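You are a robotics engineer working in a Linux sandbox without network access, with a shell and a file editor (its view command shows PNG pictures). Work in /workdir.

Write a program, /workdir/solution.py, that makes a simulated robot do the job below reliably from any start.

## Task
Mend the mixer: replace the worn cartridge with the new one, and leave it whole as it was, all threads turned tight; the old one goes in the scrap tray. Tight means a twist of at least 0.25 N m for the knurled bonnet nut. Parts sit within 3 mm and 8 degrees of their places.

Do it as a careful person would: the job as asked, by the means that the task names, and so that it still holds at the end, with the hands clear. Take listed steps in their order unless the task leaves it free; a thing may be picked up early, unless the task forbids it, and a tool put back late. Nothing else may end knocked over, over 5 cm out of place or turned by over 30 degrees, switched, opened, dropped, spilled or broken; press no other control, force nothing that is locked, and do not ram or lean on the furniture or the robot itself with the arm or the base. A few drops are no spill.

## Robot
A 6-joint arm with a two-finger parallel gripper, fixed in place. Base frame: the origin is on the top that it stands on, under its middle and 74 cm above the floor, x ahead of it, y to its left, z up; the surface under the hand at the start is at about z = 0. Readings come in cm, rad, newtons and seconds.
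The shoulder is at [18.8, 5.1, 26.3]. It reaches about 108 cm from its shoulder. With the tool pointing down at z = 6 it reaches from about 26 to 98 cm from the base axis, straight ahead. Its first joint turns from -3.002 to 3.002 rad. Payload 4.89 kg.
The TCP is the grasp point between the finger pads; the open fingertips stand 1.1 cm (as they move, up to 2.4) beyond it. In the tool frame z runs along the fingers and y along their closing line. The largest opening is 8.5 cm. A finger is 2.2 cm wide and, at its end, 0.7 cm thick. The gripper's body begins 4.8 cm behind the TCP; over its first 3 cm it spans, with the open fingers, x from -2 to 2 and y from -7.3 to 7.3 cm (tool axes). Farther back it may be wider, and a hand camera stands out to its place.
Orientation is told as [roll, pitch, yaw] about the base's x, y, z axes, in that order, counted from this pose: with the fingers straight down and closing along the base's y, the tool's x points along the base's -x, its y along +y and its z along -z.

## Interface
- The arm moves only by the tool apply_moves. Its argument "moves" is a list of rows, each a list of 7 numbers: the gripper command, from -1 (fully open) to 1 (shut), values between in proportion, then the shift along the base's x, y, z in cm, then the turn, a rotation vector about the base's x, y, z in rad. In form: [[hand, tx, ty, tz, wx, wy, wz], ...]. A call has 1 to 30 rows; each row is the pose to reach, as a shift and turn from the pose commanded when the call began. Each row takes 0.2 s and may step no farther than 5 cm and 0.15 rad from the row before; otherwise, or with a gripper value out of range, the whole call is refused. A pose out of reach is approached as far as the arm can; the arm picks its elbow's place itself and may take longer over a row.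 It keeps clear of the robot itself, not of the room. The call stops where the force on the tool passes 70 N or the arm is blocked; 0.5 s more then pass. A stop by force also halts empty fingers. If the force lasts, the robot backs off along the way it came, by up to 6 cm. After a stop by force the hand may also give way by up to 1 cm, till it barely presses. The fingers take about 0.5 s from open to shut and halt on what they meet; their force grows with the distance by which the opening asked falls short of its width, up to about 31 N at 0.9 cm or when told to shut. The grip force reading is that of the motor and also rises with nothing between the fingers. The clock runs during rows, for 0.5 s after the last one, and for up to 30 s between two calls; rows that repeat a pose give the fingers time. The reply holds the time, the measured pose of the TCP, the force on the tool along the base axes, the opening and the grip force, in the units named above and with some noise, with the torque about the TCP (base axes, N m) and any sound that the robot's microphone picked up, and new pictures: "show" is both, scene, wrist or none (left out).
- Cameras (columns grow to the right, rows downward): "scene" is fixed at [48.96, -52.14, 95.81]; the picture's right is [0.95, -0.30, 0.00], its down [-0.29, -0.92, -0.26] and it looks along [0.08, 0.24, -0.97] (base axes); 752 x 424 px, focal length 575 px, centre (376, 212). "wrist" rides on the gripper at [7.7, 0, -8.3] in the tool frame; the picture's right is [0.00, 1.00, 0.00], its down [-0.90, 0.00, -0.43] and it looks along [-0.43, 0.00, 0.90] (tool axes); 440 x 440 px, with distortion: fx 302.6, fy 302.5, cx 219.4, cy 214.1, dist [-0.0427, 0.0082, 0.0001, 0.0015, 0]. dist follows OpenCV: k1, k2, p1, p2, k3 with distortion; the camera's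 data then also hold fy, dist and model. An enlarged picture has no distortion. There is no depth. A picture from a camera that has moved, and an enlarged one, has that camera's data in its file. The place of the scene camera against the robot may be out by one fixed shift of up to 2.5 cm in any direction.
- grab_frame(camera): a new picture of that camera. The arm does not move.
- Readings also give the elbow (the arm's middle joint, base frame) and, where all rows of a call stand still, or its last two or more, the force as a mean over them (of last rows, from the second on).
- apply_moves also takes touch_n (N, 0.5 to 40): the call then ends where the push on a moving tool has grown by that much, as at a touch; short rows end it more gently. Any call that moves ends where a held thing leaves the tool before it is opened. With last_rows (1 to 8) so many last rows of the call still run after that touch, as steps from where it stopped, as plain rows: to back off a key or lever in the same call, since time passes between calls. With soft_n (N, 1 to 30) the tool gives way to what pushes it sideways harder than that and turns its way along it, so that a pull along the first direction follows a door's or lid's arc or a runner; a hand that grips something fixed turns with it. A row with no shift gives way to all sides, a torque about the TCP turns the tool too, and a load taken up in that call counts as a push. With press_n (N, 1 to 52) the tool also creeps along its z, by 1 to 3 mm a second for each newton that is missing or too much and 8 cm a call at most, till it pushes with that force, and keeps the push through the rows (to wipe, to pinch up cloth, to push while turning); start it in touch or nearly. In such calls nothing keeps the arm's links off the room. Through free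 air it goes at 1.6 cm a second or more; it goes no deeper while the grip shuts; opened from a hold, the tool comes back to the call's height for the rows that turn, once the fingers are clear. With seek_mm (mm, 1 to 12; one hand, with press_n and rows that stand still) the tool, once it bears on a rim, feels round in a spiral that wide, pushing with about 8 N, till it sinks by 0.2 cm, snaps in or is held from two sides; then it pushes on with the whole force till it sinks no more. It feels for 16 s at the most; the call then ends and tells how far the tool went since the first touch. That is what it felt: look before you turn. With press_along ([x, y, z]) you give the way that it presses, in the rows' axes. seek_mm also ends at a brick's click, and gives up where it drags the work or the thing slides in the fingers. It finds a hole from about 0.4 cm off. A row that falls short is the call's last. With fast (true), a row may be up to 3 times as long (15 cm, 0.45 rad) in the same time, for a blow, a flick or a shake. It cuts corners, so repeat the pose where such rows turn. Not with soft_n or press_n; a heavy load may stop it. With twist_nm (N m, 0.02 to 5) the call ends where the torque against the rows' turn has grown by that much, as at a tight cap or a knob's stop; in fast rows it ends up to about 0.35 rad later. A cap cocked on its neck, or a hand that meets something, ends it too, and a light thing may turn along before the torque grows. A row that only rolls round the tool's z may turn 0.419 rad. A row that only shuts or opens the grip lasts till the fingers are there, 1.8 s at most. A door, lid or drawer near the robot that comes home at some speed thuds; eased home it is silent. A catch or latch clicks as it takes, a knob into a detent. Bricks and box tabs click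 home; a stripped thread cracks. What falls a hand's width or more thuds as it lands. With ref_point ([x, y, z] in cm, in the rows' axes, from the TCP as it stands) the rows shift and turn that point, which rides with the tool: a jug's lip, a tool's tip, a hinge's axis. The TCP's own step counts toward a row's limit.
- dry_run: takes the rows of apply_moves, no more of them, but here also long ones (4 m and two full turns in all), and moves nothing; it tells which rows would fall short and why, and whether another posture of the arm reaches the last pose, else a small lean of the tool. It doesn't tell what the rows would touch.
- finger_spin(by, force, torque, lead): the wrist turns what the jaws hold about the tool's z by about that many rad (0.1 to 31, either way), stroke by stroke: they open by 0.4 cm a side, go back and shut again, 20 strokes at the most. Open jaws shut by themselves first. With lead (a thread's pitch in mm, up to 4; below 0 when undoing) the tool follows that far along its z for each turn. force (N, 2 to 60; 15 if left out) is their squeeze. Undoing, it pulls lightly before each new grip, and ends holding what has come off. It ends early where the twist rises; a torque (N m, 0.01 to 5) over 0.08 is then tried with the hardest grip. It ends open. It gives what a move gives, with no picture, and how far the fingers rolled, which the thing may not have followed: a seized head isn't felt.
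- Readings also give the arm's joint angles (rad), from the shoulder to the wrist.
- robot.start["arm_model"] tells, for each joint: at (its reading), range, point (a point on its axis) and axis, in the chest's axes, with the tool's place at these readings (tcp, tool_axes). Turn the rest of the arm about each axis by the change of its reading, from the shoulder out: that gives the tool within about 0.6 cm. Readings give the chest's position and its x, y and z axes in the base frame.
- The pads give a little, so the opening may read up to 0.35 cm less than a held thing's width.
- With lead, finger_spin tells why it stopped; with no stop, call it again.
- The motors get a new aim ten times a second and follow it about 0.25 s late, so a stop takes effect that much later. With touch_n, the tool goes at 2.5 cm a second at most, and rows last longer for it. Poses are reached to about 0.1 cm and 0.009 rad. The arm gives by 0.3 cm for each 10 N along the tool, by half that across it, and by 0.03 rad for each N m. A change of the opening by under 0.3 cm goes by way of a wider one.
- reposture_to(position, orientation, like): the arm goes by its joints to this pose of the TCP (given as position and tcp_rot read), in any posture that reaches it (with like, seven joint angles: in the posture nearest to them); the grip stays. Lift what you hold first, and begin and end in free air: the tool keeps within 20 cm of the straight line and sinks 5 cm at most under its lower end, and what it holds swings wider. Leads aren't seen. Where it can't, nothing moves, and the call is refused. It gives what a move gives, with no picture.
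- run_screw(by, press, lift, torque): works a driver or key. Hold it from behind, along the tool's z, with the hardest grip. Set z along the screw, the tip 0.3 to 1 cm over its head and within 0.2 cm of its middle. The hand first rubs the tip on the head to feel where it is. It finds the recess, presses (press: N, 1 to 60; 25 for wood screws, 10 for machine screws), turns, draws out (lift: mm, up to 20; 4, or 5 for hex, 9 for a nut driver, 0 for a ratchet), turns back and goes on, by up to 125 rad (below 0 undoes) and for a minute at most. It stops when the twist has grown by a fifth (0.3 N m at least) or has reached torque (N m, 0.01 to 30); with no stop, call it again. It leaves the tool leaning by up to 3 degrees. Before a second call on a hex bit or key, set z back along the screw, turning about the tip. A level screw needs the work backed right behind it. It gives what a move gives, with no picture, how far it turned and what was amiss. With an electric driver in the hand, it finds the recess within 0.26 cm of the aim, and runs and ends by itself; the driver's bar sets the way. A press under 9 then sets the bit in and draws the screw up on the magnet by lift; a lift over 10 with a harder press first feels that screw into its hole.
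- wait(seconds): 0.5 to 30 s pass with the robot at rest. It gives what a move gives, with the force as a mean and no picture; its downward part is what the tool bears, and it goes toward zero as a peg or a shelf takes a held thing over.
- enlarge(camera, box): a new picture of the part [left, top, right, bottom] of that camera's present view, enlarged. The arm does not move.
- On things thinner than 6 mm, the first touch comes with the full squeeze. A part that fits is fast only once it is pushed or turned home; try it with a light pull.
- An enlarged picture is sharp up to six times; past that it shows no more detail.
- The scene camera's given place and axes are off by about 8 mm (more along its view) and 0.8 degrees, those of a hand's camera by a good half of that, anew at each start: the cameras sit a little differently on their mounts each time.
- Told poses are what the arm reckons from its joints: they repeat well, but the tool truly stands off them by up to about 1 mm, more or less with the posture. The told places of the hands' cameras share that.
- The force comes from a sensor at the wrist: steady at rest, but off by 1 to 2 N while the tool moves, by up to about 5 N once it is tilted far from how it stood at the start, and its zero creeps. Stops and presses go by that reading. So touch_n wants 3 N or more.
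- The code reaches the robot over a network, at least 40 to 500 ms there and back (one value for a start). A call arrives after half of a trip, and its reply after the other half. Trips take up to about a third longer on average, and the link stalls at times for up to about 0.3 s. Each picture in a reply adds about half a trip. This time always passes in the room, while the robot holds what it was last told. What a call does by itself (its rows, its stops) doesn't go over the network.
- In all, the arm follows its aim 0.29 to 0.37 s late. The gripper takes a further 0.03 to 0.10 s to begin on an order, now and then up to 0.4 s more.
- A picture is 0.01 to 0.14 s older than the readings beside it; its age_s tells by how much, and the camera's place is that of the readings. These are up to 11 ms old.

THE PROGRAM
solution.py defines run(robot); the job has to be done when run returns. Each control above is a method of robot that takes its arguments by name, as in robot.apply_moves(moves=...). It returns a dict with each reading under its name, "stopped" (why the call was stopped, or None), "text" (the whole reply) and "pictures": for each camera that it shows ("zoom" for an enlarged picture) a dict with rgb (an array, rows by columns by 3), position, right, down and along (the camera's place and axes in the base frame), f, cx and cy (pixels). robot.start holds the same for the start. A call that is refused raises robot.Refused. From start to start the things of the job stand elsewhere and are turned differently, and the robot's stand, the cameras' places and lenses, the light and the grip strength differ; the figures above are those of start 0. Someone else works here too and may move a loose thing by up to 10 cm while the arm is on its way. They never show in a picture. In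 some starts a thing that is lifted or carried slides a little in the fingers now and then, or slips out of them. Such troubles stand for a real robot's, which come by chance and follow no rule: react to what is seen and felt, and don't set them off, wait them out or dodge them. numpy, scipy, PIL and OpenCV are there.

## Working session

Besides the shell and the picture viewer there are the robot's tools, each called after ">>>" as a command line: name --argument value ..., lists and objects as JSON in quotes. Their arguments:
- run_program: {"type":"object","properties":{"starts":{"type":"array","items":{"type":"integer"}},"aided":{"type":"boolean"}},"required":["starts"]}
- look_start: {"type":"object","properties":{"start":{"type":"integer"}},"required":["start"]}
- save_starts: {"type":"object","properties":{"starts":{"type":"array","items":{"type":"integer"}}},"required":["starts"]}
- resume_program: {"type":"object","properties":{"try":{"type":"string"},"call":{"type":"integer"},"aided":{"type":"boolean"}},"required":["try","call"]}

Start 0 reads:
time: 0.0
position: [32.61, -30.67, 36.75]
tcp_rot: [-0.003, 0.002, 0.004]
force: [0.0, 0.0, 0.0]
moment: [0.0, 0.0, 0.0]
width: 8.53
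finger_force: 0.1
joint angles: [-1.192, -0.246, 0.0, 1.986, 1.744, 1.573, -1.194]
elbow: [2.8, 9.9, 67.52]
chest position: [0.0, 0.01, 26.29]
chest axes: [[1.0, -0.0002, 0.0], [0.0002, 1.0, 0.0], [0.0, 0.0, 1.0]]
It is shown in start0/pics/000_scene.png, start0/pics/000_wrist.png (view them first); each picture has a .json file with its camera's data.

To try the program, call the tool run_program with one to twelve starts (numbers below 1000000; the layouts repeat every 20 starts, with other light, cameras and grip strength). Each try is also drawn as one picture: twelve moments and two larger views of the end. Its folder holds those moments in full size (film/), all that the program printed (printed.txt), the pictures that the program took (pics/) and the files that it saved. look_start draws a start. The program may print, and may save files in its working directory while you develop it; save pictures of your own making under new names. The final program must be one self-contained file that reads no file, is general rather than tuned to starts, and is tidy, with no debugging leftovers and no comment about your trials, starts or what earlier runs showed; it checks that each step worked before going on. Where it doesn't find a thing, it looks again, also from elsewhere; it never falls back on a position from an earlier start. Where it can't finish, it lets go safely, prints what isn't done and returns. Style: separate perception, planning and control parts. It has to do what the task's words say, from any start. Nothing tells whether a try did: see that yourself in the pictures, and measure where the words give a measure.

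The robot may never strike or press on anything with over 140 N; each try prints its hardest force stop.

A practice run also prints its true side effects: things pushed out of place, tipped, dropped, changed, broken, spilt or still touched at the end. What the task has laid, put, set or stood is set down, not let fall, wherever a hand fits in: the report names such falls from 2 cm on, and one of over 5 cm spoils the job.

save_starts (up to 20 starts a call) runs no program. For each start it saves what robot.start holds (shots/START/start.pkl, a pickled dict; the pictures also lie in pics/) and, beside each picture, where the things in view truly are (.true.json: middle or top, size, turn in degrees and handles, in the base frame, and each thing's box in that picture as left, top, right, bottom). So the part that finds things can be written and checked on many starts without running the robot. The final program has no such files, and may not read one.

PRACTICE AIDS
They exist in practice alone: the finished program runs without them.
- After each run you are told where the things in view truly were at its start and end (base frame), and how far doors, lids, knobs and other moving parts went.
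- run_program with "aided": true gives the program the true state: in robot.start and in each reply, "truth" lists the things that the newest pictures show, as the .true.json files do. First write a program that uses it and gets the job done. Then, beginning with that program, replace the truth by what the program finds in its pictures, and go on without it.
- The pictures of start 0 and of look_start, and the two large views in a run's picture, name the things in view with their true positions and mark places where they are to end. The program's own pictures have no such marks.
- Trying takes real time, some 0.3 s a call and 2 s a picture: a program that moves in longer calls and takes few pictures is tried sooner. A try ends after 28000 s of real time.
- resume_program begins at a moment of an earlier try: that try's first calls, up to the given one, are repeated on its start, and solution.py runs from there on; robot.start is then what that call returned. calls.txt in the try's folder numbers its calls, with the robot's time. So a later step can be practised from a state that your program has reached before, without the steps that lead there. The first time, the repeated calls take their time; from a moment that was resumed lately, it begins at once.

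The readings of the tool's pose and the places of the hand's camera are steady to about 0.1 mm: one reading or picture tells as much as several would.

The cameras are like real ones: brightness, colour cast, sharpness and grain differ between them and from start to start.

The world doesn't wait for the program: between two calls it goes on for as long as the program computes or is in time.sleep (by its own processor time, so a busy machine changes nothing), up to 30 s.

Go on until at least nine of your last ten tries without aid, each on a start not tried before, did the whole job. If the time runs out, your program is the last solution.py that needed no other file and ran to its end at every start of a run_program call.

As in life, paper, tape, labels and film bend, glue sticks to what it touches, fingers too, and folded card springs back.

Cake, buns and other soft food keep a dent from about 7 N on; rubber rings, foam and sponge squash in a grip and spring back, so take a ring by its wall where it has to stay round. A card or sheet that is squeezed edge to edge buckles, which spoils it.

```bash
cd /workdir; ls -laR . | head -50; cat start0/pics/*.json; nproc; free -g; python3 -V; pip list 2>/dev/null
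```

```text
.:
total 16
drwxr-xr-x  4 agent agent 4096 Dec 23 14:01 .
drwxr-xr-x 22 root  root  4096 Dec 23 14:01 ..
drwxr-xr-x  2 agent agent 4096 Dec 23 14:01 pics
drwxr-xr-x  3 agent agent 4096 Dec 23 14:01 start0

./pics:
total 8
drwxr-xr-x 2 agent agent 4096 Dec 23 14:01 .
drwxr-xr-x 4 agent agent 4096 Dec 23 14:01 ..

./start0:
total 12
drwxr-xr-x 3 agent agent 4096 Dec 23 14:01 .
drwxr-xr-x 4 agent agent 4096 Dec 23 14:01 ..
drwxr-xr-x 2 agent agent 4096 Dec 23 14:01 pics

./start0/pics:
total 680
drwxr-xr-x 2 agent agent   4096 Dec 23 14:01 .
drwxr-xr-x 3 agent agent   4096 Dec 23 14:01 ..
-rw-r--r-- 1 agent agent    196 Jan  1  1970 000_scene.json
-rw-r--r-- 1 agent agent 450784 Jan  1  1970 000_scene.png
-rw-r--r-- 1 agent agent    273 Jan  1  1970 000_wrist.json
-rw-r--r-- 1 agent agent 222178 Jan  1  1970 000_wrist.png
{"position": [48.96, -52.14, 95.81], "right": [0.9543, -0.2987, 0.0], "down": [-0.2888, -0.9227, -0.2554], "along": [0.0763, 0.2438, -0.9668], "f": 575.2, "cx": 376.0, "cy": 212.0, "age_s": 0.049}{"position": [24.92, -30.73, 45.03], "right": [-0.0035, 1.0, -0.0032], "down": [0.9032, 0.0045, 0.4292], "along": [0.4293, -0.0013, -0.9032], "f": 302.6, "cx": 219.4, "cy": 214.1, "fy": 302.5, "dist": [-0.0427, 0.0082, 0.0001, 0.0015, 0], "model": "radial", "age_s": 0.048}2
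               total        used        free      shared  buff/cache   available
Mem:               3           0           3           0           0           3
Swap:              0           0           0
Python 3.13.15
```

View /workdir/start0/pics/000_scene.png

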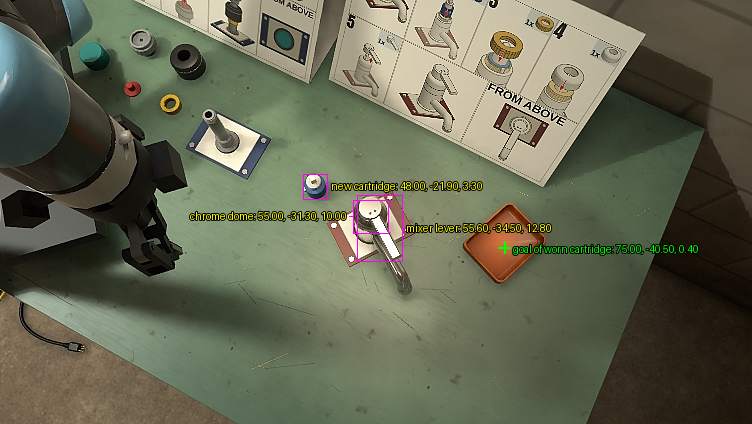

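View /workdir/start0/pics/000_wrist.png

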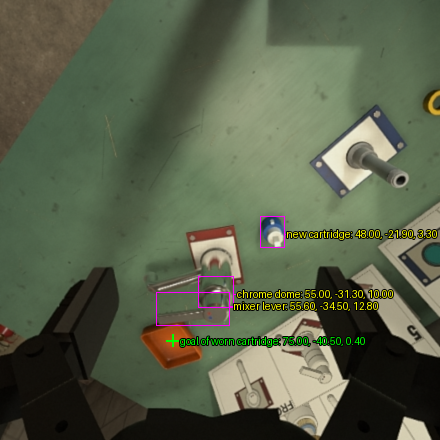

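>>> save_starts --starts '[0,1,2,3,4,5,6,7,8,9,10,11,12,13,14,15,16,17,18,19]'

```text
shots/0: start.pkl, pics/000_scene.true.json, pics/000_wrist.true.json
shots/1: start.pkl, pics/000_scene.true.json, pics/000_wrist.true.json
shots/2: start.pkl, pics/000_scene.true.json, pics/000_wrist.true.json
shots/3: start.pkl, pics/000_scene.true.json, pics/000_wrist.true.json
shots/4: start.pkl, pics/000_scene.true.json, pics/000_wrist.true.json
shots/5: start.pkl, pics/000_scene.true.json, pics/000_wrist.true.json
shots/6: start.pkl, pics/000_scene.true.json, pics/000_wrist.true.json
shots/7: start.pkl, pics/000_scene.true.json, pics/000_wrist.true.json
shots/8: start.pkl, pics/000_scene.true.json, pics/000_wrist.true.json
shots/9: start.pkl, pics/000_scene.true.json, pics/000_wrist.true.json
shots/10: start.pkl, pics/000_scene.true.json, pics/000_wrist.true.json
shots/11: start.pkl, pics/000_scene.true.json, pics/000_wrist.true.json
shots/12: start.pkl, pics/000_scene.true.json, pics/000_wrist.true.json
shots/13: start.pkl, pics/000_scene.true.json, pics/000_wrist.true.json
shots/14: start.pkl, pics/000_scene.true.json, pics/000_wrist.true.json
shots/15: start.pkl, pics/000_scene.true.json, pics/000_wrist.true.json
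shots/16: start.pkl, pics/000_scene.true.json, pics/000_wrist.true.json
shots/17: start.pkl, pics/000_scene.true.json, pics/000_wrist.true.json
shots/18: start.pkl, pics/000_scene.true.json, pics/000_wrist.true.json
shots/19: start.pkl, pics/000_scene.true.json, pics/000_wrist.true.json
```

```bash
cd /workdir; ls -R shots | head -30; cat shots/0/pics/*.true.json; python3 -c "
import pickle
d=pickle.load(open('shots/0/start.pkl','rb'))
for k,v in d.items():
    if k!='pictures': print(k,v)
for k,v in d['pictures'].items(): print(k,{a:b for a,b in v.items() if a!='rgb'})
import cv2,scipy,numpy;print(cv2.__version__,scipy.__version__,numpy.__version__)
"
```

```text
shots:
0
1
10
11
12
13
14
15
16
17
18
19
2
3
4
5
6
7
8
9

shots/0:
pics
start.pkl

shots/0/pics:
000_scene.json
000_scene.png
000_scene.true.json
{"time_s": 0.0, "things": [{"name": "new cartridge", "centre": [48.0, -21.9, 3.3], "size": [3.5, 3.8, 6.5], "yaw": -80.0, "tilt": 0, "foot_top_z": [0.0, 6.5], "box": [303, 174, 327, 199]}, {"name": "chrome dome", "centre": [55.0, -31.3, 10.0], "size": [5.1, 5.1, 2.4], "yaw": 10.0, "tilt": 0, "foot_top_z": [8.8, 11.3], "box": [353, 200, 388, 233]}, {"name": "mixer lever", "centre": [55.6, -34.5, 12.8], "size": [3.8, 10.3, 2.5], "yaw": 10.0, "tilt": 0, "foot_top_z": [11.5, 14.0], "box": [357, 195, 402, 261]}, {"name": "scrap tray", "top": [75.0, -40.5, 0.4], "size": [10.4, 8.4], "yaw": 24.0}]}{"time_s": 0.0, "things": [{"name": "new cartridge", "centre": [48.0, -21.9, 3.3], "size": [3.5, 3.8, 6.5], "yaw": -80.0, "tilt": 0, "foot_top_z": [0.0, 6.5], "box": [260, 216, 284, 247]}, {"name": "chrome dome", "centre": [55.0, -31.3, 10.0], "size": [5.1, 5.1, 2.4], "yaw": 10.0, "tilt": 0, "foot_top_z": [8.8, 11.3], "box": [198, 276, 233, 307]}, {"name": "mixer lever", "centre":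 [55.6, -34.5, 12.8], "size": [3.8, 10.3, 2.5], "yaw": 10.0, "tilt": 0, "foot_top_z": [11.5, 14.0], "box": [156, 292, 229, 325]}, {"name": "scrap tray", "top": [75.0, -40.5, 0.4], "size": [10.4, 8.4], "yaw": 24.0}]}stopped None
text time: 0.0
position: [32.61, -30.67, 36.75]
tcp_rot: [-0.003, 0.002, 0.004]
force: [0.0, 0.0, 0.0]
moment: [0.0, 0.0, 0.0]
width: 8.53
finger_force: 0.1
joint angles: [-1.192, -0.246, 0.0, 1.986, 1.744, 1.573, -1.194]
elbow: [2.8, 9.9, 67.52]
chest position: [0.0, 0.01, 26.29]
chest axes: [[1.0, -0.0002, 0.0], [0.0002, 1.0, 0.0], [0.0, 0.0, 1.0]]
time 0.0
position [32.61, -30.67, 36.75]
tcp_rot [-0.003, 0.002, 0.004]
force [0.0, 0.0, 0.0]
moment [0.0, 0.0, 0.0]
width 8.53
finger_force 0.1
joint angles [-1.192, -0.246, 0.0, 1.986, 1.744, 1.573, -1.194]
elbow [2.8, 9.9, 67.52]
chest position [0.0, 0.01, 26.29]
chest axes [[1.0, -0.0002, 0.0], [0.0002, 1.0, 0.0], [0.0, 0.0, 1.0]]
arm_model {'at': [-1.19136, -0.24644, 0.0, 1.98618, 1.74323, 1.57324, -1.1945], 'range': [[-2.96706, 2.96706], [-1.65806, 1.95477], [0.0, 0.0], [0.03491, 2.86234], [-1.15192, 4.76475], [-2.96706, 2.96706], [-3.05433, 3.05433]], 'point': [[6.0, 0.0, 0.0], [18.82, 5.11, 0.0], [18.82, 5.11, 0.0], [2.81, 9.89, 41.22], [17.12, -26.0, 34.62], [28.92, -21.3, 34.62], [32.62, -30.63, 24.66]], 'axis': [[0.0, 0.0, 1.0], [0.9289, 0.3704, 0.0], [0.0, 0.0, 0.0], [0.9289, 0.3704, 0.0], [-0.9289, -0.3704, 0.0], [-0.3704, 0.9289, -0.0034], [-0.0009, -0.0041, -1.0]], 'slides': [False, False, False, False, False, False, False], 'tcp': [32.6, -30.69, 10.45], 'tool_axes': [[-1.0, -0.0031, 0.0009], [-0.0031, 1.0, -0.0041], [-0.0009, -0.0041, -1.0]]}
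scene {'position': array([ 48.96, -52.14,  95.81]), 'right': array([ 0.9543, -0.2987,  0.    ]), 'down': array([-0.2888, -0.9227, -0.2554]), 'along': array([ 0.0763,  0.2438, -0.9668]), 'f': 575.2, 'cx': 376.0, 'cy': 212.0, 'age_s': 0.049}
wrist {'position': array([ 24.92, -30.73,  45.03]), 'right': array([-0.0035,  1.    , -0.0032]), 'down': array([0.9032, 0.0045, 0.4292]), 'along': array([ 0.4293, -0.0013, -0.9032]), 'f': 302.6, 'cx': 219.4, 'cy': 214.1, 'fy': 302.5, 'dist': array([-0.0427,  0.0082,  0.0001,  0.0015,  0.    ]), 'model': 'radial', 'age_s': 0.048}
4.12.0 1.16.1 2.3.5
```

```bash
cd /workdir; mkdir -p v; python3 -c "
import pickle,json,cv2,numpy as np
ims=[]
for s in range(20):
    d=pickle.load(open(f'shots/{s}/start.pkl','rb'))
    im=d['pictures']['scene']['rgb'][:,:,::-1].copy()
    cv2.putText(im,str(s),(10,410),0,1,(0,255,255),2)
    ims.append(im)
    print(s,d['position'],d['tcp_rot'],d['joint angles'],d['pictures']['scene']['position'],d['pictures']['scene']['along'],d['pictures']['scene']['f'],d['chest position'])
    for t in json.load(open(f'shots/{s}/pics/000_scene.true.json'))['things']:
        print('   ',{k:v for k,v in t.items() if k!='box'})
for k in range(4):
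    g=ims[k*6:k*6+6]
    while len(g)<6: g.append(ims[0]*0)
    cv2.imwrite(f'v/sc{k}.png',np.vstack([np.hstack(g[i*2:i*2+2]) for i in range(3)]))
"
```

```text
0 [32.61, -30.67, 36.75] [-0.003, 0.002, 0.004] [-1.192, -0.246, 0.0, 1.986, 1.744, 1.573, -1.194] [ 48.96 -52.14  95.81] [ 0.0763  0.2438 -0.9668] 575.2 [0.0, 0.01, 26.29]
    {'name': 'new cartridge', 'centre': [48.0, -21.9, 3.3], 'size': [3.5, 3.8, 6.5], 'yaw': -80.0, 'tilt': 0, 'foot_top_z': [0.0, 6.5]}
    {'name': 'chrome dome', 'centre': [55.0, -31.3, 10.0], 'size': [5.1, 5.1, 2.4], 'yaw': 10.0, 'tilt': 0, 'foot_top_z': [8.8, 11.3]}
    {'name': 'mixer lever', 'centre': [55.6, -34.5, 12.8], 'size': [3.8, 10.3, 2.5], 'yaw': 10.0, 'tilt': 0, 'foot_top_z': [11.5, 14.0]}
    {'name': 'scrap tray', 'top': [75.0, -40.5, 0.4], 'size': [10.4, 8.4], 'yaw': 24.0}
1 [36.27, -33.66, 39.2] [0.0, 0.0, 0.0] [-1.14, -0.133, 0.0, 1.833, 1.698, 1.569, -1.14] [  4.17 -61.88  94.19] [ 0.2441  0.063  -0.9677] 489.0 [0.0, 0.02, 26.3]
    {'name': 'new cartridge', 'centre': [23.0, -72.1, 3.3], 'size': [3.5, 3.8, 6.5], 'yaw': 137.0, 'tilt': 0, 'foot_top_z': [0.0, 6.5]}
    {'name': 'chrome dome', 'centre': [26.8, -51.0, 10.0], 'size': [5.1, 5.1, 2.4], 'yaw': -35.0, 'tilt': 0, 'foot_top_z': [8.8, 11.3]}
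    {'name': 'mixer lever', 'centre': [24.9, -53.7, 12.8], 'size': [3.8, 10.3, 2.5], 'yaw': -35.0, 'tilt': 0, 'foot_top_z': [11.5, 14.0]}
    {'name': 'scrap tray', 'top': [31.8, -76.5, 0.4], 'size': [10.4, 8.4], 'yaw': -90.0}
    {'name': 'fill valve leaflet', 'centre': [54.7, -8.0, 13.3], 'size': [42.0, 19.3, 26.5], 'yaw': -90.0, 'tilt': 0, 'foot_top_z': [0.0, 26.5]}
    {'name': 'mixer leaflet', 'centre': [53.5, -60.5, 13.3], 'size': [42.0, 19.3, 26.5], 'yaw': -104.0, 'tilt': 0, 'foot_top_z': [0.0, 26.5]}
    {'name': 'black float', 'centre': [38.3, -8.5, 2.2], 'size': [5.3, 5.3, 4.4], 'yaw': -90.0, 'tilt': 0, 'foot_top_z': [0.0, 4.4]}
2 [33.41, -29.1, 32.04] [-0.001, -0.004, -0.001] [-1.159, -0.236, 0.0, 2.101, 1.868, 1.569, -1.157] [ 33.18 -31.28  94.71] [ 0.1795  0.1261 -0.9756] 560.5 [0.01, -0.0, 26.31]
    {'name': 'new cartridge', 'centre': [53.1, -23.6, 3.3], 'size': [3.5, 3.8, 6.5], 'yaw': -84.0, 'tilt': 0, 'foot_top_z': [0.0, 6.5]}
    {'name': 'chrome dome', 'centre': [44.4, -13.6, 10.0], 'size': [5.1, 5.1, 2.4], 'yaw': 10.0, 'tilt': 0, 'foot_top_z': [8.8, 11.3]}
    {'name': 'mixer lever', 'centre': [45.0, -16.8, 12.8], 'size': [3.8, 10.3, 2.5], 'yaw': 10.0, 'tilt': 0, 'foot_top_z': [11.5, 14.0]}
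    {'name': 'scrap tray', 'top': [67.8, -23.3, 0.4], 'size': [10.4, 8.4], 'yaw': 139.0}
3 [12.51, -43.64, 32.04] [0.0, 0.0, 0.0] [-1.731, -0.122, 0.0, 2.011, 1.887, 1.571, -1.731] [  6.5  -56.02 102.71] [ 0.1803  0.1798 -0.967 ] 582.5 [-0.0, -0.01, 26.3]
    {'name': 'new cartridge', 'centre': [10.0, -31.3, 3.3], 'size': [3.5, 3.8, 6.5], 'yaw': -26.0, 'tilt': 0, 'foot_top_z': [0.0, 6.5]}
    {'name': 'chrome dome', 'centre': [26.8, -36.0, 10.0], 'size': [5.1, 5.1, 2.4], 'yaw': -35.0, 'tilt': 0, 'foot_top_z': [8.8, 11.3]}
    {'name': 'mixer lever', 'centre': [24.9, -38.7, 12.8], 'size': [3.8, 10.3, 2.5], 'yaw': -35.0, 'tilt': 0, 'foot_top_z': [11.5, 14.0]}
    {'name': 'scrap tray', 'top': [38.4, -39.4, 0.4], 'size': [10.4, 8.4], 'yaw': 81.0}
    {'name': 'scrap tray', 'centre': [38.4, -39.4, 1.3], 'size': [11.0, 9.0, 2.5], 'yaw': 81.0, 'tilt': 0, 'foot_top_z': [0.0, 2.5]}
4 [21.32, -43.93, 31.92] [0.0, 0.0, 0.0] [-1.527, -0.061, 0.0, 1.958, 1.899, 1.571, -1.527] [ 34.39 -53.18  95.05] [ 0.1663  0.2639 -0.9501] 582.5 [0.01, 0.0, 26.31]
    {'name': 'new cartridge', 'centre': [54.8, -22.8, 3.3], 'size': [3.5, 3.8, 6.5], 'yaw': -162.0, 'tilt': 0, 'foot_top_z': [0.0, 6.5]}
    {'name': 'chrome dome', 'centre': [44.4, -27.7, 10.0], 'size': [5.1, 5.1, 2.4], 'yaw': 10.0, 'tilt': 0, 'foot_top_z': [8.8, 11.3]}
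    {'name': 'mixer lever', 'centre': [45.0, -30.9, 12.8], 'size': [3.8, 10.3, 2.5], 'yaw': 10.0, 'tilt': 0, 'foot_top_z': [11.5, 14.0]}
    {'name': 'scrap tray', 'top': [59.8, -36.9, 0.4], 'size': [10.4, 8.4], 'yaw': 153.0}
5 [46.21, -30.9, 33.01] [0.0, 0.0, 0.0] [-0.923, 0.035, 0.0, 1.834, 1.869, 1.571, -0.922] [ 13.02 -14.58 123.  ] [ 0.3761  0.0289 -0.9261] 582.5 [-0.0, -0.01, 26.31]
    {'name': 'new cartridge', 'centre': [59.0, -19.5, 3.3], 'size': [3.5, 3.8, 6.5], 'yaw': 88.0, 'tilt': 0, 'foot_top_z': [0.0, 6.5]}
    {'name': 'chrome dome', 'centre': [47.9, -10.0, 10.0], 'size': [5.1, 5.1, 2.4], 'yaw': 10.0, 'tilt': 0, 'foot_top_z': [8.8, 11.3]}
    {'name': 'mixer lever', 'centre': [48.5, -13.2, 12.8], 'size': [3.8, 10.3, 2.5], 'yaw': 10.0, 'tilt': 0, 'foot_top_z': [11.5, 14.0]}
    {'name': 'scrap tray', 'top': [69.5, -24.5, 0.4], 'size': [10.4, 8.4], 'yaw': -45.0}
    {'name': 'scrap tray', 'centre': [69.5, -24.5, 1.3], 'size': [11.0, 9.0, 2.5], 'yaw': -45.0, 'tilt': 0, 'foot_top_z': [0.0, 2.5]}
6 [20.5, -38.22, 31.93] [0.0, 0.0, 0.0] [-1.543, -0.208, 0.0, 2.084, 1.876, 1.571, -1.543] [ 54.44 -85.87  80.62] [-0.12    0.6567 -0.7445] 574.8 [0.0, -0.01, 26.31]
    {'name': 'new cartridge', 'centre': [57.8, -32.7, 3.3], 'size': [3.5, 3.8, 6.5], 'yaw': -174.0, 'tilt': 0, 'foot_top_z': [0.0, 6.5]}
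    {'name': 'chrome dome', 'centre': [47.9, -24.2, 10.0], 'size': [5.1, 5.1, 2.4], 'yaw': 10.0, 'tilt': 0, 'foot_top_z': [8.8, 11.3]}
    {'name': 'mixer lever', 'centre': [48.5, -27.4, 12.8], 'size': [3.8, 10.3, 2.5], 'yaw': 10.0, 'tilt': 0, 'foot_top_z': [11.5, 14.0]}
    {'name': 'scrap tray', 'top': [69.5, -38.7, 0.4], 'size': [10.4, 8.4], 'yaw': -45.0}
7 [48.98, 20.18, 38.82] [-0.002, 0.0, 0.0] [0.154, -0.077, 0.0, 1.792, 1.716, 1.573, 0.154] [-15.63  -3.43  71.36] [ 0.8003 -0.2845 -0.5278] 582.5 [0.01, -0.01, 26.28]
    {'name': 'new cartridge', 'centre': [63.5, -15.8, 3.3], 'size': [3.5, 3.8, 6.5], 'yaw': -74.0, 'tilt': 0, 'foot_top_z': [0.0, 6.5]}
    {'name': 'chrome dome', 'centre': [55.0, -24.2, 10.0], 'size': [5.1, 5.1, 2.4], 'yaw': 10.0, 'tilt': 0, 'foot_top_z': [8.8, 11.3]}
    {'name': 'mixer lever', 'centre': [55.6, -27.4, 12.8], 'size': [3.8, 10.3, 2.5], 'yaw': 10.0, 'tilt': 0, 'foot_top_z': [11.5, 14.0]}
    {'name': 'scrap tray', 'top': [69.1, -30.8, 0.4], 'size': [10.4, 8.4], 'yaw': 4.0}
    {'name': 'fill valve leaflet', 'centre': [44.3, 25.9, 13.3], 'size': [42.0, 19.3, 26.5], 'yaw': -45.0, 'tilt': 0, 'foot_top_z': [0.0, 26.5]}
    {'name': 'black float', 'centre': [33.1, 14.0, 2.2], 'size': [5.3, 5.3, 4.4], 'yaw': -45.0, 'tilt': 0, 'foot_top_z': [0.0, 4.4]}
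8 [38.71, 20.13, 38.27] [0.0, -0.002, 0.002] [0.195, -0.311, 0.0, 1.991, 1.682, 1.571, 0.195] [ 33.58 -78.68  69.89] [ 0.1076  0.7875 -0.6068] 582.5 [0.01, 0.01, 26.31]
    {'name': 'new cartridge', 'centre': [39.3, 4.2, 3.3], 'size': [3.5, 3.8, 6.5], 'yaw': -74.0, 'tilt': 0, 'foot_top_z': [0.0, 6.5]}
    {'name': 'chrome dome', 'centre': [40.9, -10.0, 10.0], 'size': [5.1, 5.1, 2.4], 'yaw': 10.0, 'tilt': 0, 'foot_top_z': [8.8, 11.3]}
    {'name': 'mixer lever', 'centre': [41.4, -13.2, 12.8], 'size': [3.8, 10.3, 2.5], 'yaw': 10.0, 'tilt': 0, 'foot_top_z': [11.5, 14.0]}
    {'name': 'scrap tray', 'top': [62.4, -24.5, 0.4], 'size': [10.4, 8.4], 'yaw': -45.0}
    {'name': 'fill valve leaflet', 'centre': [30.2, 40.1, 13.3], 'size': [42.0, 19.3, 26.5], 'yaw': -45.0, 'tilt': 0, 'foot_top_z': [0.0, 26.5]}
    {'name': 'black float', 'centre': [19.0, 28.1, 2.2], 'size': [5.3, 5.3, 4.4], 'yaw': -45.0, 'tilt': 0, 'foot_top_z': [0.0, 4.4]}
    {'name': 'mixer leaflet', 'centre': [67.3, 3.5, 13.3], 'size': [42.0, 19.3, 26.5], 'yaw': -50.0, 'tilt': 0, 'foot_top_z': [0.0, 26.5]}
    {'name': 'yellow lock ring', 'centre': [14.0, 21.8, 0.7], 'size': [3.3, 3.3, 1.4], 'yaw': -45.0, 'tilt': 0, 'foot_top_z': [0.0, 1.4]}
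9 [44.56, 0.94, 35.6] [0.0, 0.0, 0.0] [-0.33, -0.295, 0.0, 2.051, 1.756, 1.571, -0.33] [ 29.73 -30.2   95.54] [ 0.1526  0.1362 -0.9789] 549.4 [0.02, -0.0, 26.29]
    {'name': 'new cartridge', 'centre': [49.7, -26.5, 3.3], 'size': [3.5, 3.8, 6.5], 'yaw': 30.0, 'tilt': 0, 'foot_top_z': [0.0, 6.5]}
    {'name': 'chrome dome', 'centre': [40.9, -10.0, 10.0], 'size': [5.1, 5.1, 2.4], 'yaw': 10.0, 'tilt': 0, 'foot_top_z': [8.8, 11.3]}
    {'name': 'mixer lever', 'centre': [41.4, -13.3, 12.8], 'size': [3.8, 10.3, 2.5], 'yaw': 10.0, 'tilt': 0, 'foot_top_z': [11.5, 14.0]}
    {'name': 'scrap tray', 'top': [54.1, -9.4, 0.4], 'size': [10.4, 8.4], 'yaw': -164.0}
    {'name': 'mixer leaflet', 'centre': [66.7, 5.0, 13.3], 'size': [42.0, 19.3, 26.5], 'yaw': -46.0, 'tilt': 0, 'foot_top_z': [0.0, 26.5]}
    {'name': 'scrap tray', 'centre': [54.1, -9.4, 1.3], 'size': [11.0, 9.0, 2.5], 'yaw': -164.0, 'tilt': 0, 'foot_top_z': [0.0, 2.5]}
10 [41.16, -39.09, 36.08] [0.0, 0.0, 0.0] [-1.096, 0.061, 0.0, 1.728, 1.787, 1.571, -1.096] [ 85.53 -99.6  104.09] [-0.2121  0.6575 -0.723 ] 582.5 [-0.02, -0.01, 26.31]
    {'name': 'new cartridge', 'centre': [61.8, -34.1, 3.3], 'size': [3.5, 3.8, 6.5], 'yaw': -119.0, 'tilt': 0, 'foot_top_z': [0.0, 6.5]}
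    {'name': 'chrome dome', 'centre': [55.0, -17.1, 10.0], 'size': [5.1, 5.1, 2.4], 'yaw': 10.0, 'tilt': 0, 'foot_top_z': [8.8, 11.3]}
    {'name': 'mixer lever', 'centre': [55.6, -20.3, 12.8], 'size': [3.8, 10.3, 2.5], 'yaw': 10.0, 'tilt': 0, 'foot_top_z': [11.5, 14.0]}
    {'name': 'scrap tray', 'top': [72.4, -27.2, 0.4], 'size': [10.4, 8.4], 'yaw': -113.0}
11 [21.19, -52.49, 33.99] [0.0, 0.0, 0.0] [-1.538, 0.122, 0.0, 1.716, 1.836, 1.571, -1.536] [ 26.73 -43.67  95.96] [ 0.3438  0.0686 -0.9365] 582.5 [-0.0, 0.02, 26.32]
    {'name': 'new cartridge', 'centre': [62.4, -36.1, 3.3], 'size': [3.5, 3.8, 6.5], 'yaw': -23.0, 'tilt': 0, 'foot_top_z': [0.0, 6.5]}
    {'name': 'chrome dome', 'centre': [51.5, -27.7, 10.0], 'size': [5.1, 5.1, 2.4], 'yaw': 10.0, 'tilt': 0, 'foot_top_z': [8.8, 11.3]}
    {'name': 'mixer lever', 'centre': [52.0, -30.9, 12.8], 'size': [3.8, 10.3, 2.5], 'yaw': 10.0, 'tilt': 0, 'foot_top_z': [11.5, 14.0]}
    {'name': 'scrap tray', 'top': [73.0, -42.2, 0.4], 'size': [10.4, 8.4], 'yaw': -45.0}
12 [31.83, -55.54, 38.68] [0.0, 0.0, 0.0] [-1.356, 0.258, 0.0, 1.429, 1.686, 1.571, -1.356] [ 33.81 -56.2   95.41] [ 0.2538  0.2548 -0.9331] 582.5 [-0.01, -0.02, 26.28]
    {'name': 'new cartridge', 'centre': [59.5, -32.3, 3.3], 'size': [3.5, 3.8, 6.5], 'yaw': -131.0, 'tilt': 0, 'foot_top_z': [0.0, 6.5]}
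    {'name': 'chrome dome', 'centre': [47.9, -24.2, 10.0], 'size': [5.1, 5.1, 2.4], 'yaw': 10.0, 'tilt': 0, 'foot_top_z': [8.8, 11.3]}
    {'name': 'mixer lever', 'centre': [48.5, -27.4, 12.8], 'size': [3.8, 10.3, 2.5], 'yaw': 10.0, 'tilt': 0, 'foot_top_z': [11.5, 14.0]}
    {'name': 'scrap tray', 'top': [69.5, -38.7, 0.4], 'size': [10.4, 8.4], 'yaw': -45.0}
13 [49.85, -31.7, 33.53] [0.0, 0.0, 0.001] [-0.876, 0.112, 0.0, 1.738, 1.852, 1.571, -0.878] [ 20.   -14.86  93.34] [ 0.3884  0.0726 -0.9186] 582.5 [0.02, -0.02, 26.31]
    {'name': 'new cartridge', 'centre': [55.7, -8.9, 3.3], 'size': [3.5, 3.8, 6.5], 'yaw': -35.0, 'tilt': 0, 'foot_top_z': [0.0, 6.5]}
    {'name': 'chrome dome', 'centre': [40.9, -10.0, 10.0], 'size': [5.1, 5.1, 2.4], 'yaw': 10.0, 'tilt': 0, 'foot_top_z': [8.8, 11.3]}
    {'name': 'mixer lever', 'centre': [41.4, -13.2, 12.8], 'size': [3.8, 10.3, 2.5], 'yaw': 10.0, 'tilt': 0, 'foot_top_z': [11.5, 14.0]}
    {'name': 'scrap tray', 'top': [62.4, -24.5, 0.4], 'size': [10.4, 8.4], 'yaw': -45.0}
    {'name': 'scrap tray', 'centre': [62.4, -24.5, 1.3], 'size': [11.0, 9.0, 2.5], 'yaw': -45.0, 'tilt': 0, 'foot_top_z': [0.0, 2.5]}
14 [47.1, -20.4, 40.33] [-0.002, 0.0, 0.0] [-0.756, -0.12, 0.0, 1.792, 1.672, 1.573, -0.756] [ 12.31 -56.14 124.09] [ 0.324   0.1855 -0.9277] 582.5 [0.0, 0.0, 26.29]
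    {'name': 'new cartridge', 'centre': [64.0, -31.5, 3.3], 'size': [3.5, 3.8, 6.5], 'yaw': 55.0, 'tilt': 0, 'foot_top_z': [0.0, 6.5]}
    {'name': 'chrome dome', 'centre': [47.9, -31.3, 10.0], 'size': [5.1, 5.1, 2.4], 'yaw': 10.0, 'tilt': 0, 'foot_top_z': [8.8, 11.3]}
    {'name': 'mixer lever', 'centre': [48.5, -34.5, 12.8], 'size': [3.8, 10.3, 2.5], 'yaw': 10.0, 'tilt': 0, 'foot_top_z': [11.5, 14.0]}
    {'name': 'scrap tray', 'top': [53.3, -43.1, 0.4], 'size': [10.4, 8.4], 'yaw': -5.0}
    {'name': 'mixer leaflet', 'centre': [77.8, -19.4, 13.3], 'size': [42.0, 19.3, 26.5], 'yaw': -49.0, 'tilt': 0, 'foot_top_z': [0.0, 26.5]}
15 [36.24, -36.15, 34.84] [0.0, 0.0, 0.0] [-1.162, -0.066, 0.0, 1.887, 1.82, 1.571, -1.162] [ 43.34 -61.38  88.98] [-0.0097  0.3856 -0.9226] 582.5 [0.0, -0.01, 26.31]
    {'name': 'new cartridge', 'centre': [51.4, -30.2, 3.3], 'size': [3.5, 3.8, 6.5], 'yaw': -30.0, 'tilt': 0, 'foot_top_z': [0.0, 6.5]}
    {'name': 'chrome dome', 'centre': [40.9, -24.2, 10.0], 'size': [5.1, 5.1, 2.4], 'yaw': 10.0, 'tilt': 0, 'foot_top_z': [8.8, 11.3]}
    {'name': 'mixer lever', 'centre': [41.4, -27.4, 12.8], 'size': [3.8, 10.3, 2.5], 'yaw': 10.0, 'tilt': 0, 'foot_top_z': [11.5, 14.0]}
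    {'name': 'scrap tray', 'top': [62.4, -38.7, 0.4], 'size': [10.4, 8.4], 'yaw': -45.0}
    {'name': 'scrap tray', 'centre': [62.4, -38.7, 1.3], 'size': [11.0, 9.0, 2.5], 'yaw': -45.0, 'tilt': 0, 'foot_top_z': [0.0, 2.5]}
    {'name': 'mixer leaflet', 'centre': [68.2, -17.7, 13.3], 'size': [42.0, 19.3, 26.5], 'yaw': -51.0, 'tilt': 0, 'foot_top_z': [0.0, 26.5]}
16 [43.0, -4.16, 33.97] [-0.002, -0.002, 0.002] [-0.478, -0.326, 0.0, 2.114, 1.789, 1.573, -0.482] [ 42.99 -51.91  92.65] [ 0.1341  0.3461 -0.9286] 582.5 [-0.01, -0.01, 26.32]
    {'name': 'new cartridge', 'centre': [61.8, -30.0, 3.3], 'size': [3.5, 3.8, 6.5], 'yaw': -61.0, 'tilt': 0, 'foot_top_z': [0.0, 6.5]}
    {'name': 'chrome dome', 'centre': [51.5, -20.7, 10.0], 'size': [5.1, 5.1, 2.4], 'yaw': 10.0, 'tilt': 0, 'foot_top_z': [8.8, 11.3]}
    {'name': 'mixer lever', 'centre': [52.0, -23.9, 12.8], 'size': [3.8, 10.3, 2.5], 'yaw': 10.0, 'tilt': 0, 'foot_top_z': [11.5, 14.0]}
    {'name': 'scrap tray', 'top': [73.0, -35.2, 0.4], 'size': [10.4, 8.4], 'yaw': -45.0}
    {'name': 'mixer leaflet', 'centre': [73.6, -4.9, 13.3], 'size': [42.0, 19.3, 26.5], 'yaw': -57.0, 'tilt': 0, 'foot_top_z': [0.0, 26.5]}
    {'name': 'black float', 'centre': [29.6, 17.5, 2.2], 'size': [5.3, 5.3, 4.4], 'yaw': -45.0, 'tilt': 0, 'foot_top_z': [0.0, 4.4]}
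    {'name': 'yellow lock ring', 'centre': [24.6, 11.2, 0.7], 'size': [3.3, 3.3, 1.4], 'yaw': -45.0, 'tilt': 0, 'foot_top_z': [0.0, 1.4]}
    {'name': 'fill valve leaflet', 'centre': [40.8, 29.5, 13.3], 'size': [42.0, 19.3, 26.5], 'yaw': -45.0, 'tilt': 0, 'foot_top_z': [0.0, 26.5]}
17 [51.09, 5.27, 39.4] [0.0, 0.0, -0.002] [-0.183, -0.131, 0.0, 1.826, 1.695, 1.571, -0.183] [  2.19 -36.37 126.92] [ 0.3836  0.0744 -0.9205] 582.5 [0.01, 0.02, 26.3]
    {'name': 'new cartridge', 'centre': [51.6, -17.0, 3.3], 'size': [3.5, 3.8, 6.5], 'yaw': -147.0, 'tilt': 0, 'foot_top_z': [0.0, 6.5]}
    {'name': 'chrome dome', 'centre': [40.9, -24.2, 10.0], 'size': [5.1, 5.1, 2.4], 'yaw': 10.0, 'tilt': 0, 'foot_top_z': [8.8, 11.3]}
    {'name': 'mixer lever', 'centre': [41.4, -27.4, 12.8], 'size': [3.8, 10.3, 2.5], 'yaw': 10.0, 'tilt': 0, 'foot_top_z': [11.5, 14.0]}
    {'name': 'scrap tray', 'top': [59.9, -31.9, 0.4], 'size': [10.4, 8.4], 'yaw': 90.0}
    {'name': 'mixer leaflet', 'centre': [65.9, -6.1, 13.3], 'size': [42.0, 19.3, 26.5], 'yaw': -42.0, 'tilt': 0, 'foot_top_z': [0.0, 26.5]}
    {'name': 'fill valve leaflet', 'centre': [30.2, 25.9, 13.3], 'size': [42.0, 19.3, 26.5], 'yaw': -45.0, 'tilt': 0, 'foot_top_z': [0.0, 26.5]}
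18 [48.31, -6.59, 40.0] [0.002, -0.002, 0.002] [-0.473, -0.197, 0.0, 1.866, 1.669, 1.569, -0.476] [ 20.92 -41.19 125.89] [ 0.3537  0.1529 -0.9228] 582.5 [0.02, 0.0, 26.29]
    {'name': 'new cartridge', 'centre': [69.4, -14.5, 3.3], 'size': [3.5, 3.8, 6.5], 'yaw': -162.0, 'tilt': 0, 'foot_top_z': [0.0, 6.5]}
    {'name': 'chrome dome', 'centre': [55.0, -17.1, 10.0], 'size': [5.1, 5.1, 2.4], 'yaw': 10.0, 'tilt': 0, 'foot_top_z': [8.8, 11.3]}
    {'name': 'mixer lever', 'centre': [55.6, -20.3, 12.8], 'size': [3.8, 10.3, 2.5], 'yaw': 10.0, 'tilt': 0, 'foot_top_z': [11.5, 14.0]}
    {'name': 'scrap tray', 'top': [76.6, -31.6, 0.4], 'size': [10.4, 8.4], 'yaw': -45.0}
19 [58.61, -19.74, 39.19] [0.0, 0.0, -0.002] [-0.599, 0.133, 0.0, 1.566, 1.7, 1.571, -0.599] [-19.01 -36.75 111.21] [ 0.6016  0.0023 -0.7988] 582.5 [0.0, -0.0, 26.3]
    {'name': 'new cartridge', 'centre': [55.5, -38.7, 3.3], 'size': [3.5, 3.8, 6.5], 'yaw': -4.0, 'tilt': 0, 'foot_top_z': [0.0, 6.5]}
    {'name': 'chrome dome', 'centre': [40.9, -24.2, 10.0], 'size': [5.1, 5.1, 2.4], 'yaw': 10.0, 'tilt': 0, 'foot_top_z': [8.8, 11.3]}
    {'name': 'mixer lever', 'centre': [41.4, -27.4, 12.8], 'size': [3.8, 10.3, 2.5], 'yaw': 10.0, 'tilt': 0, 'foot_top_z': [11.5, 14.0]}
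    {'name': 'scrap tray', 'top': [63.9, -32.5, 0.4], 'size': [10.4, 8.4], 'yaw': -59.0}
    {'name': 'mixer leaflet', 'centre': [72.7, -15.5, 13.3], 'size': [42.0, 19.3, 26.5], 'yaw': -41.0, 'tilt': 0, 'foot_top_z': [0.0, 26.5]}
    {'name': 'scrap tray', 'centre': [63.9, -32.5, 1.3], 'size': [11.0, 9.0, 2.5], 'yaw': -59.0, 'tilt': 0, 'foot_top_z': [0.0, 2.5]}
```

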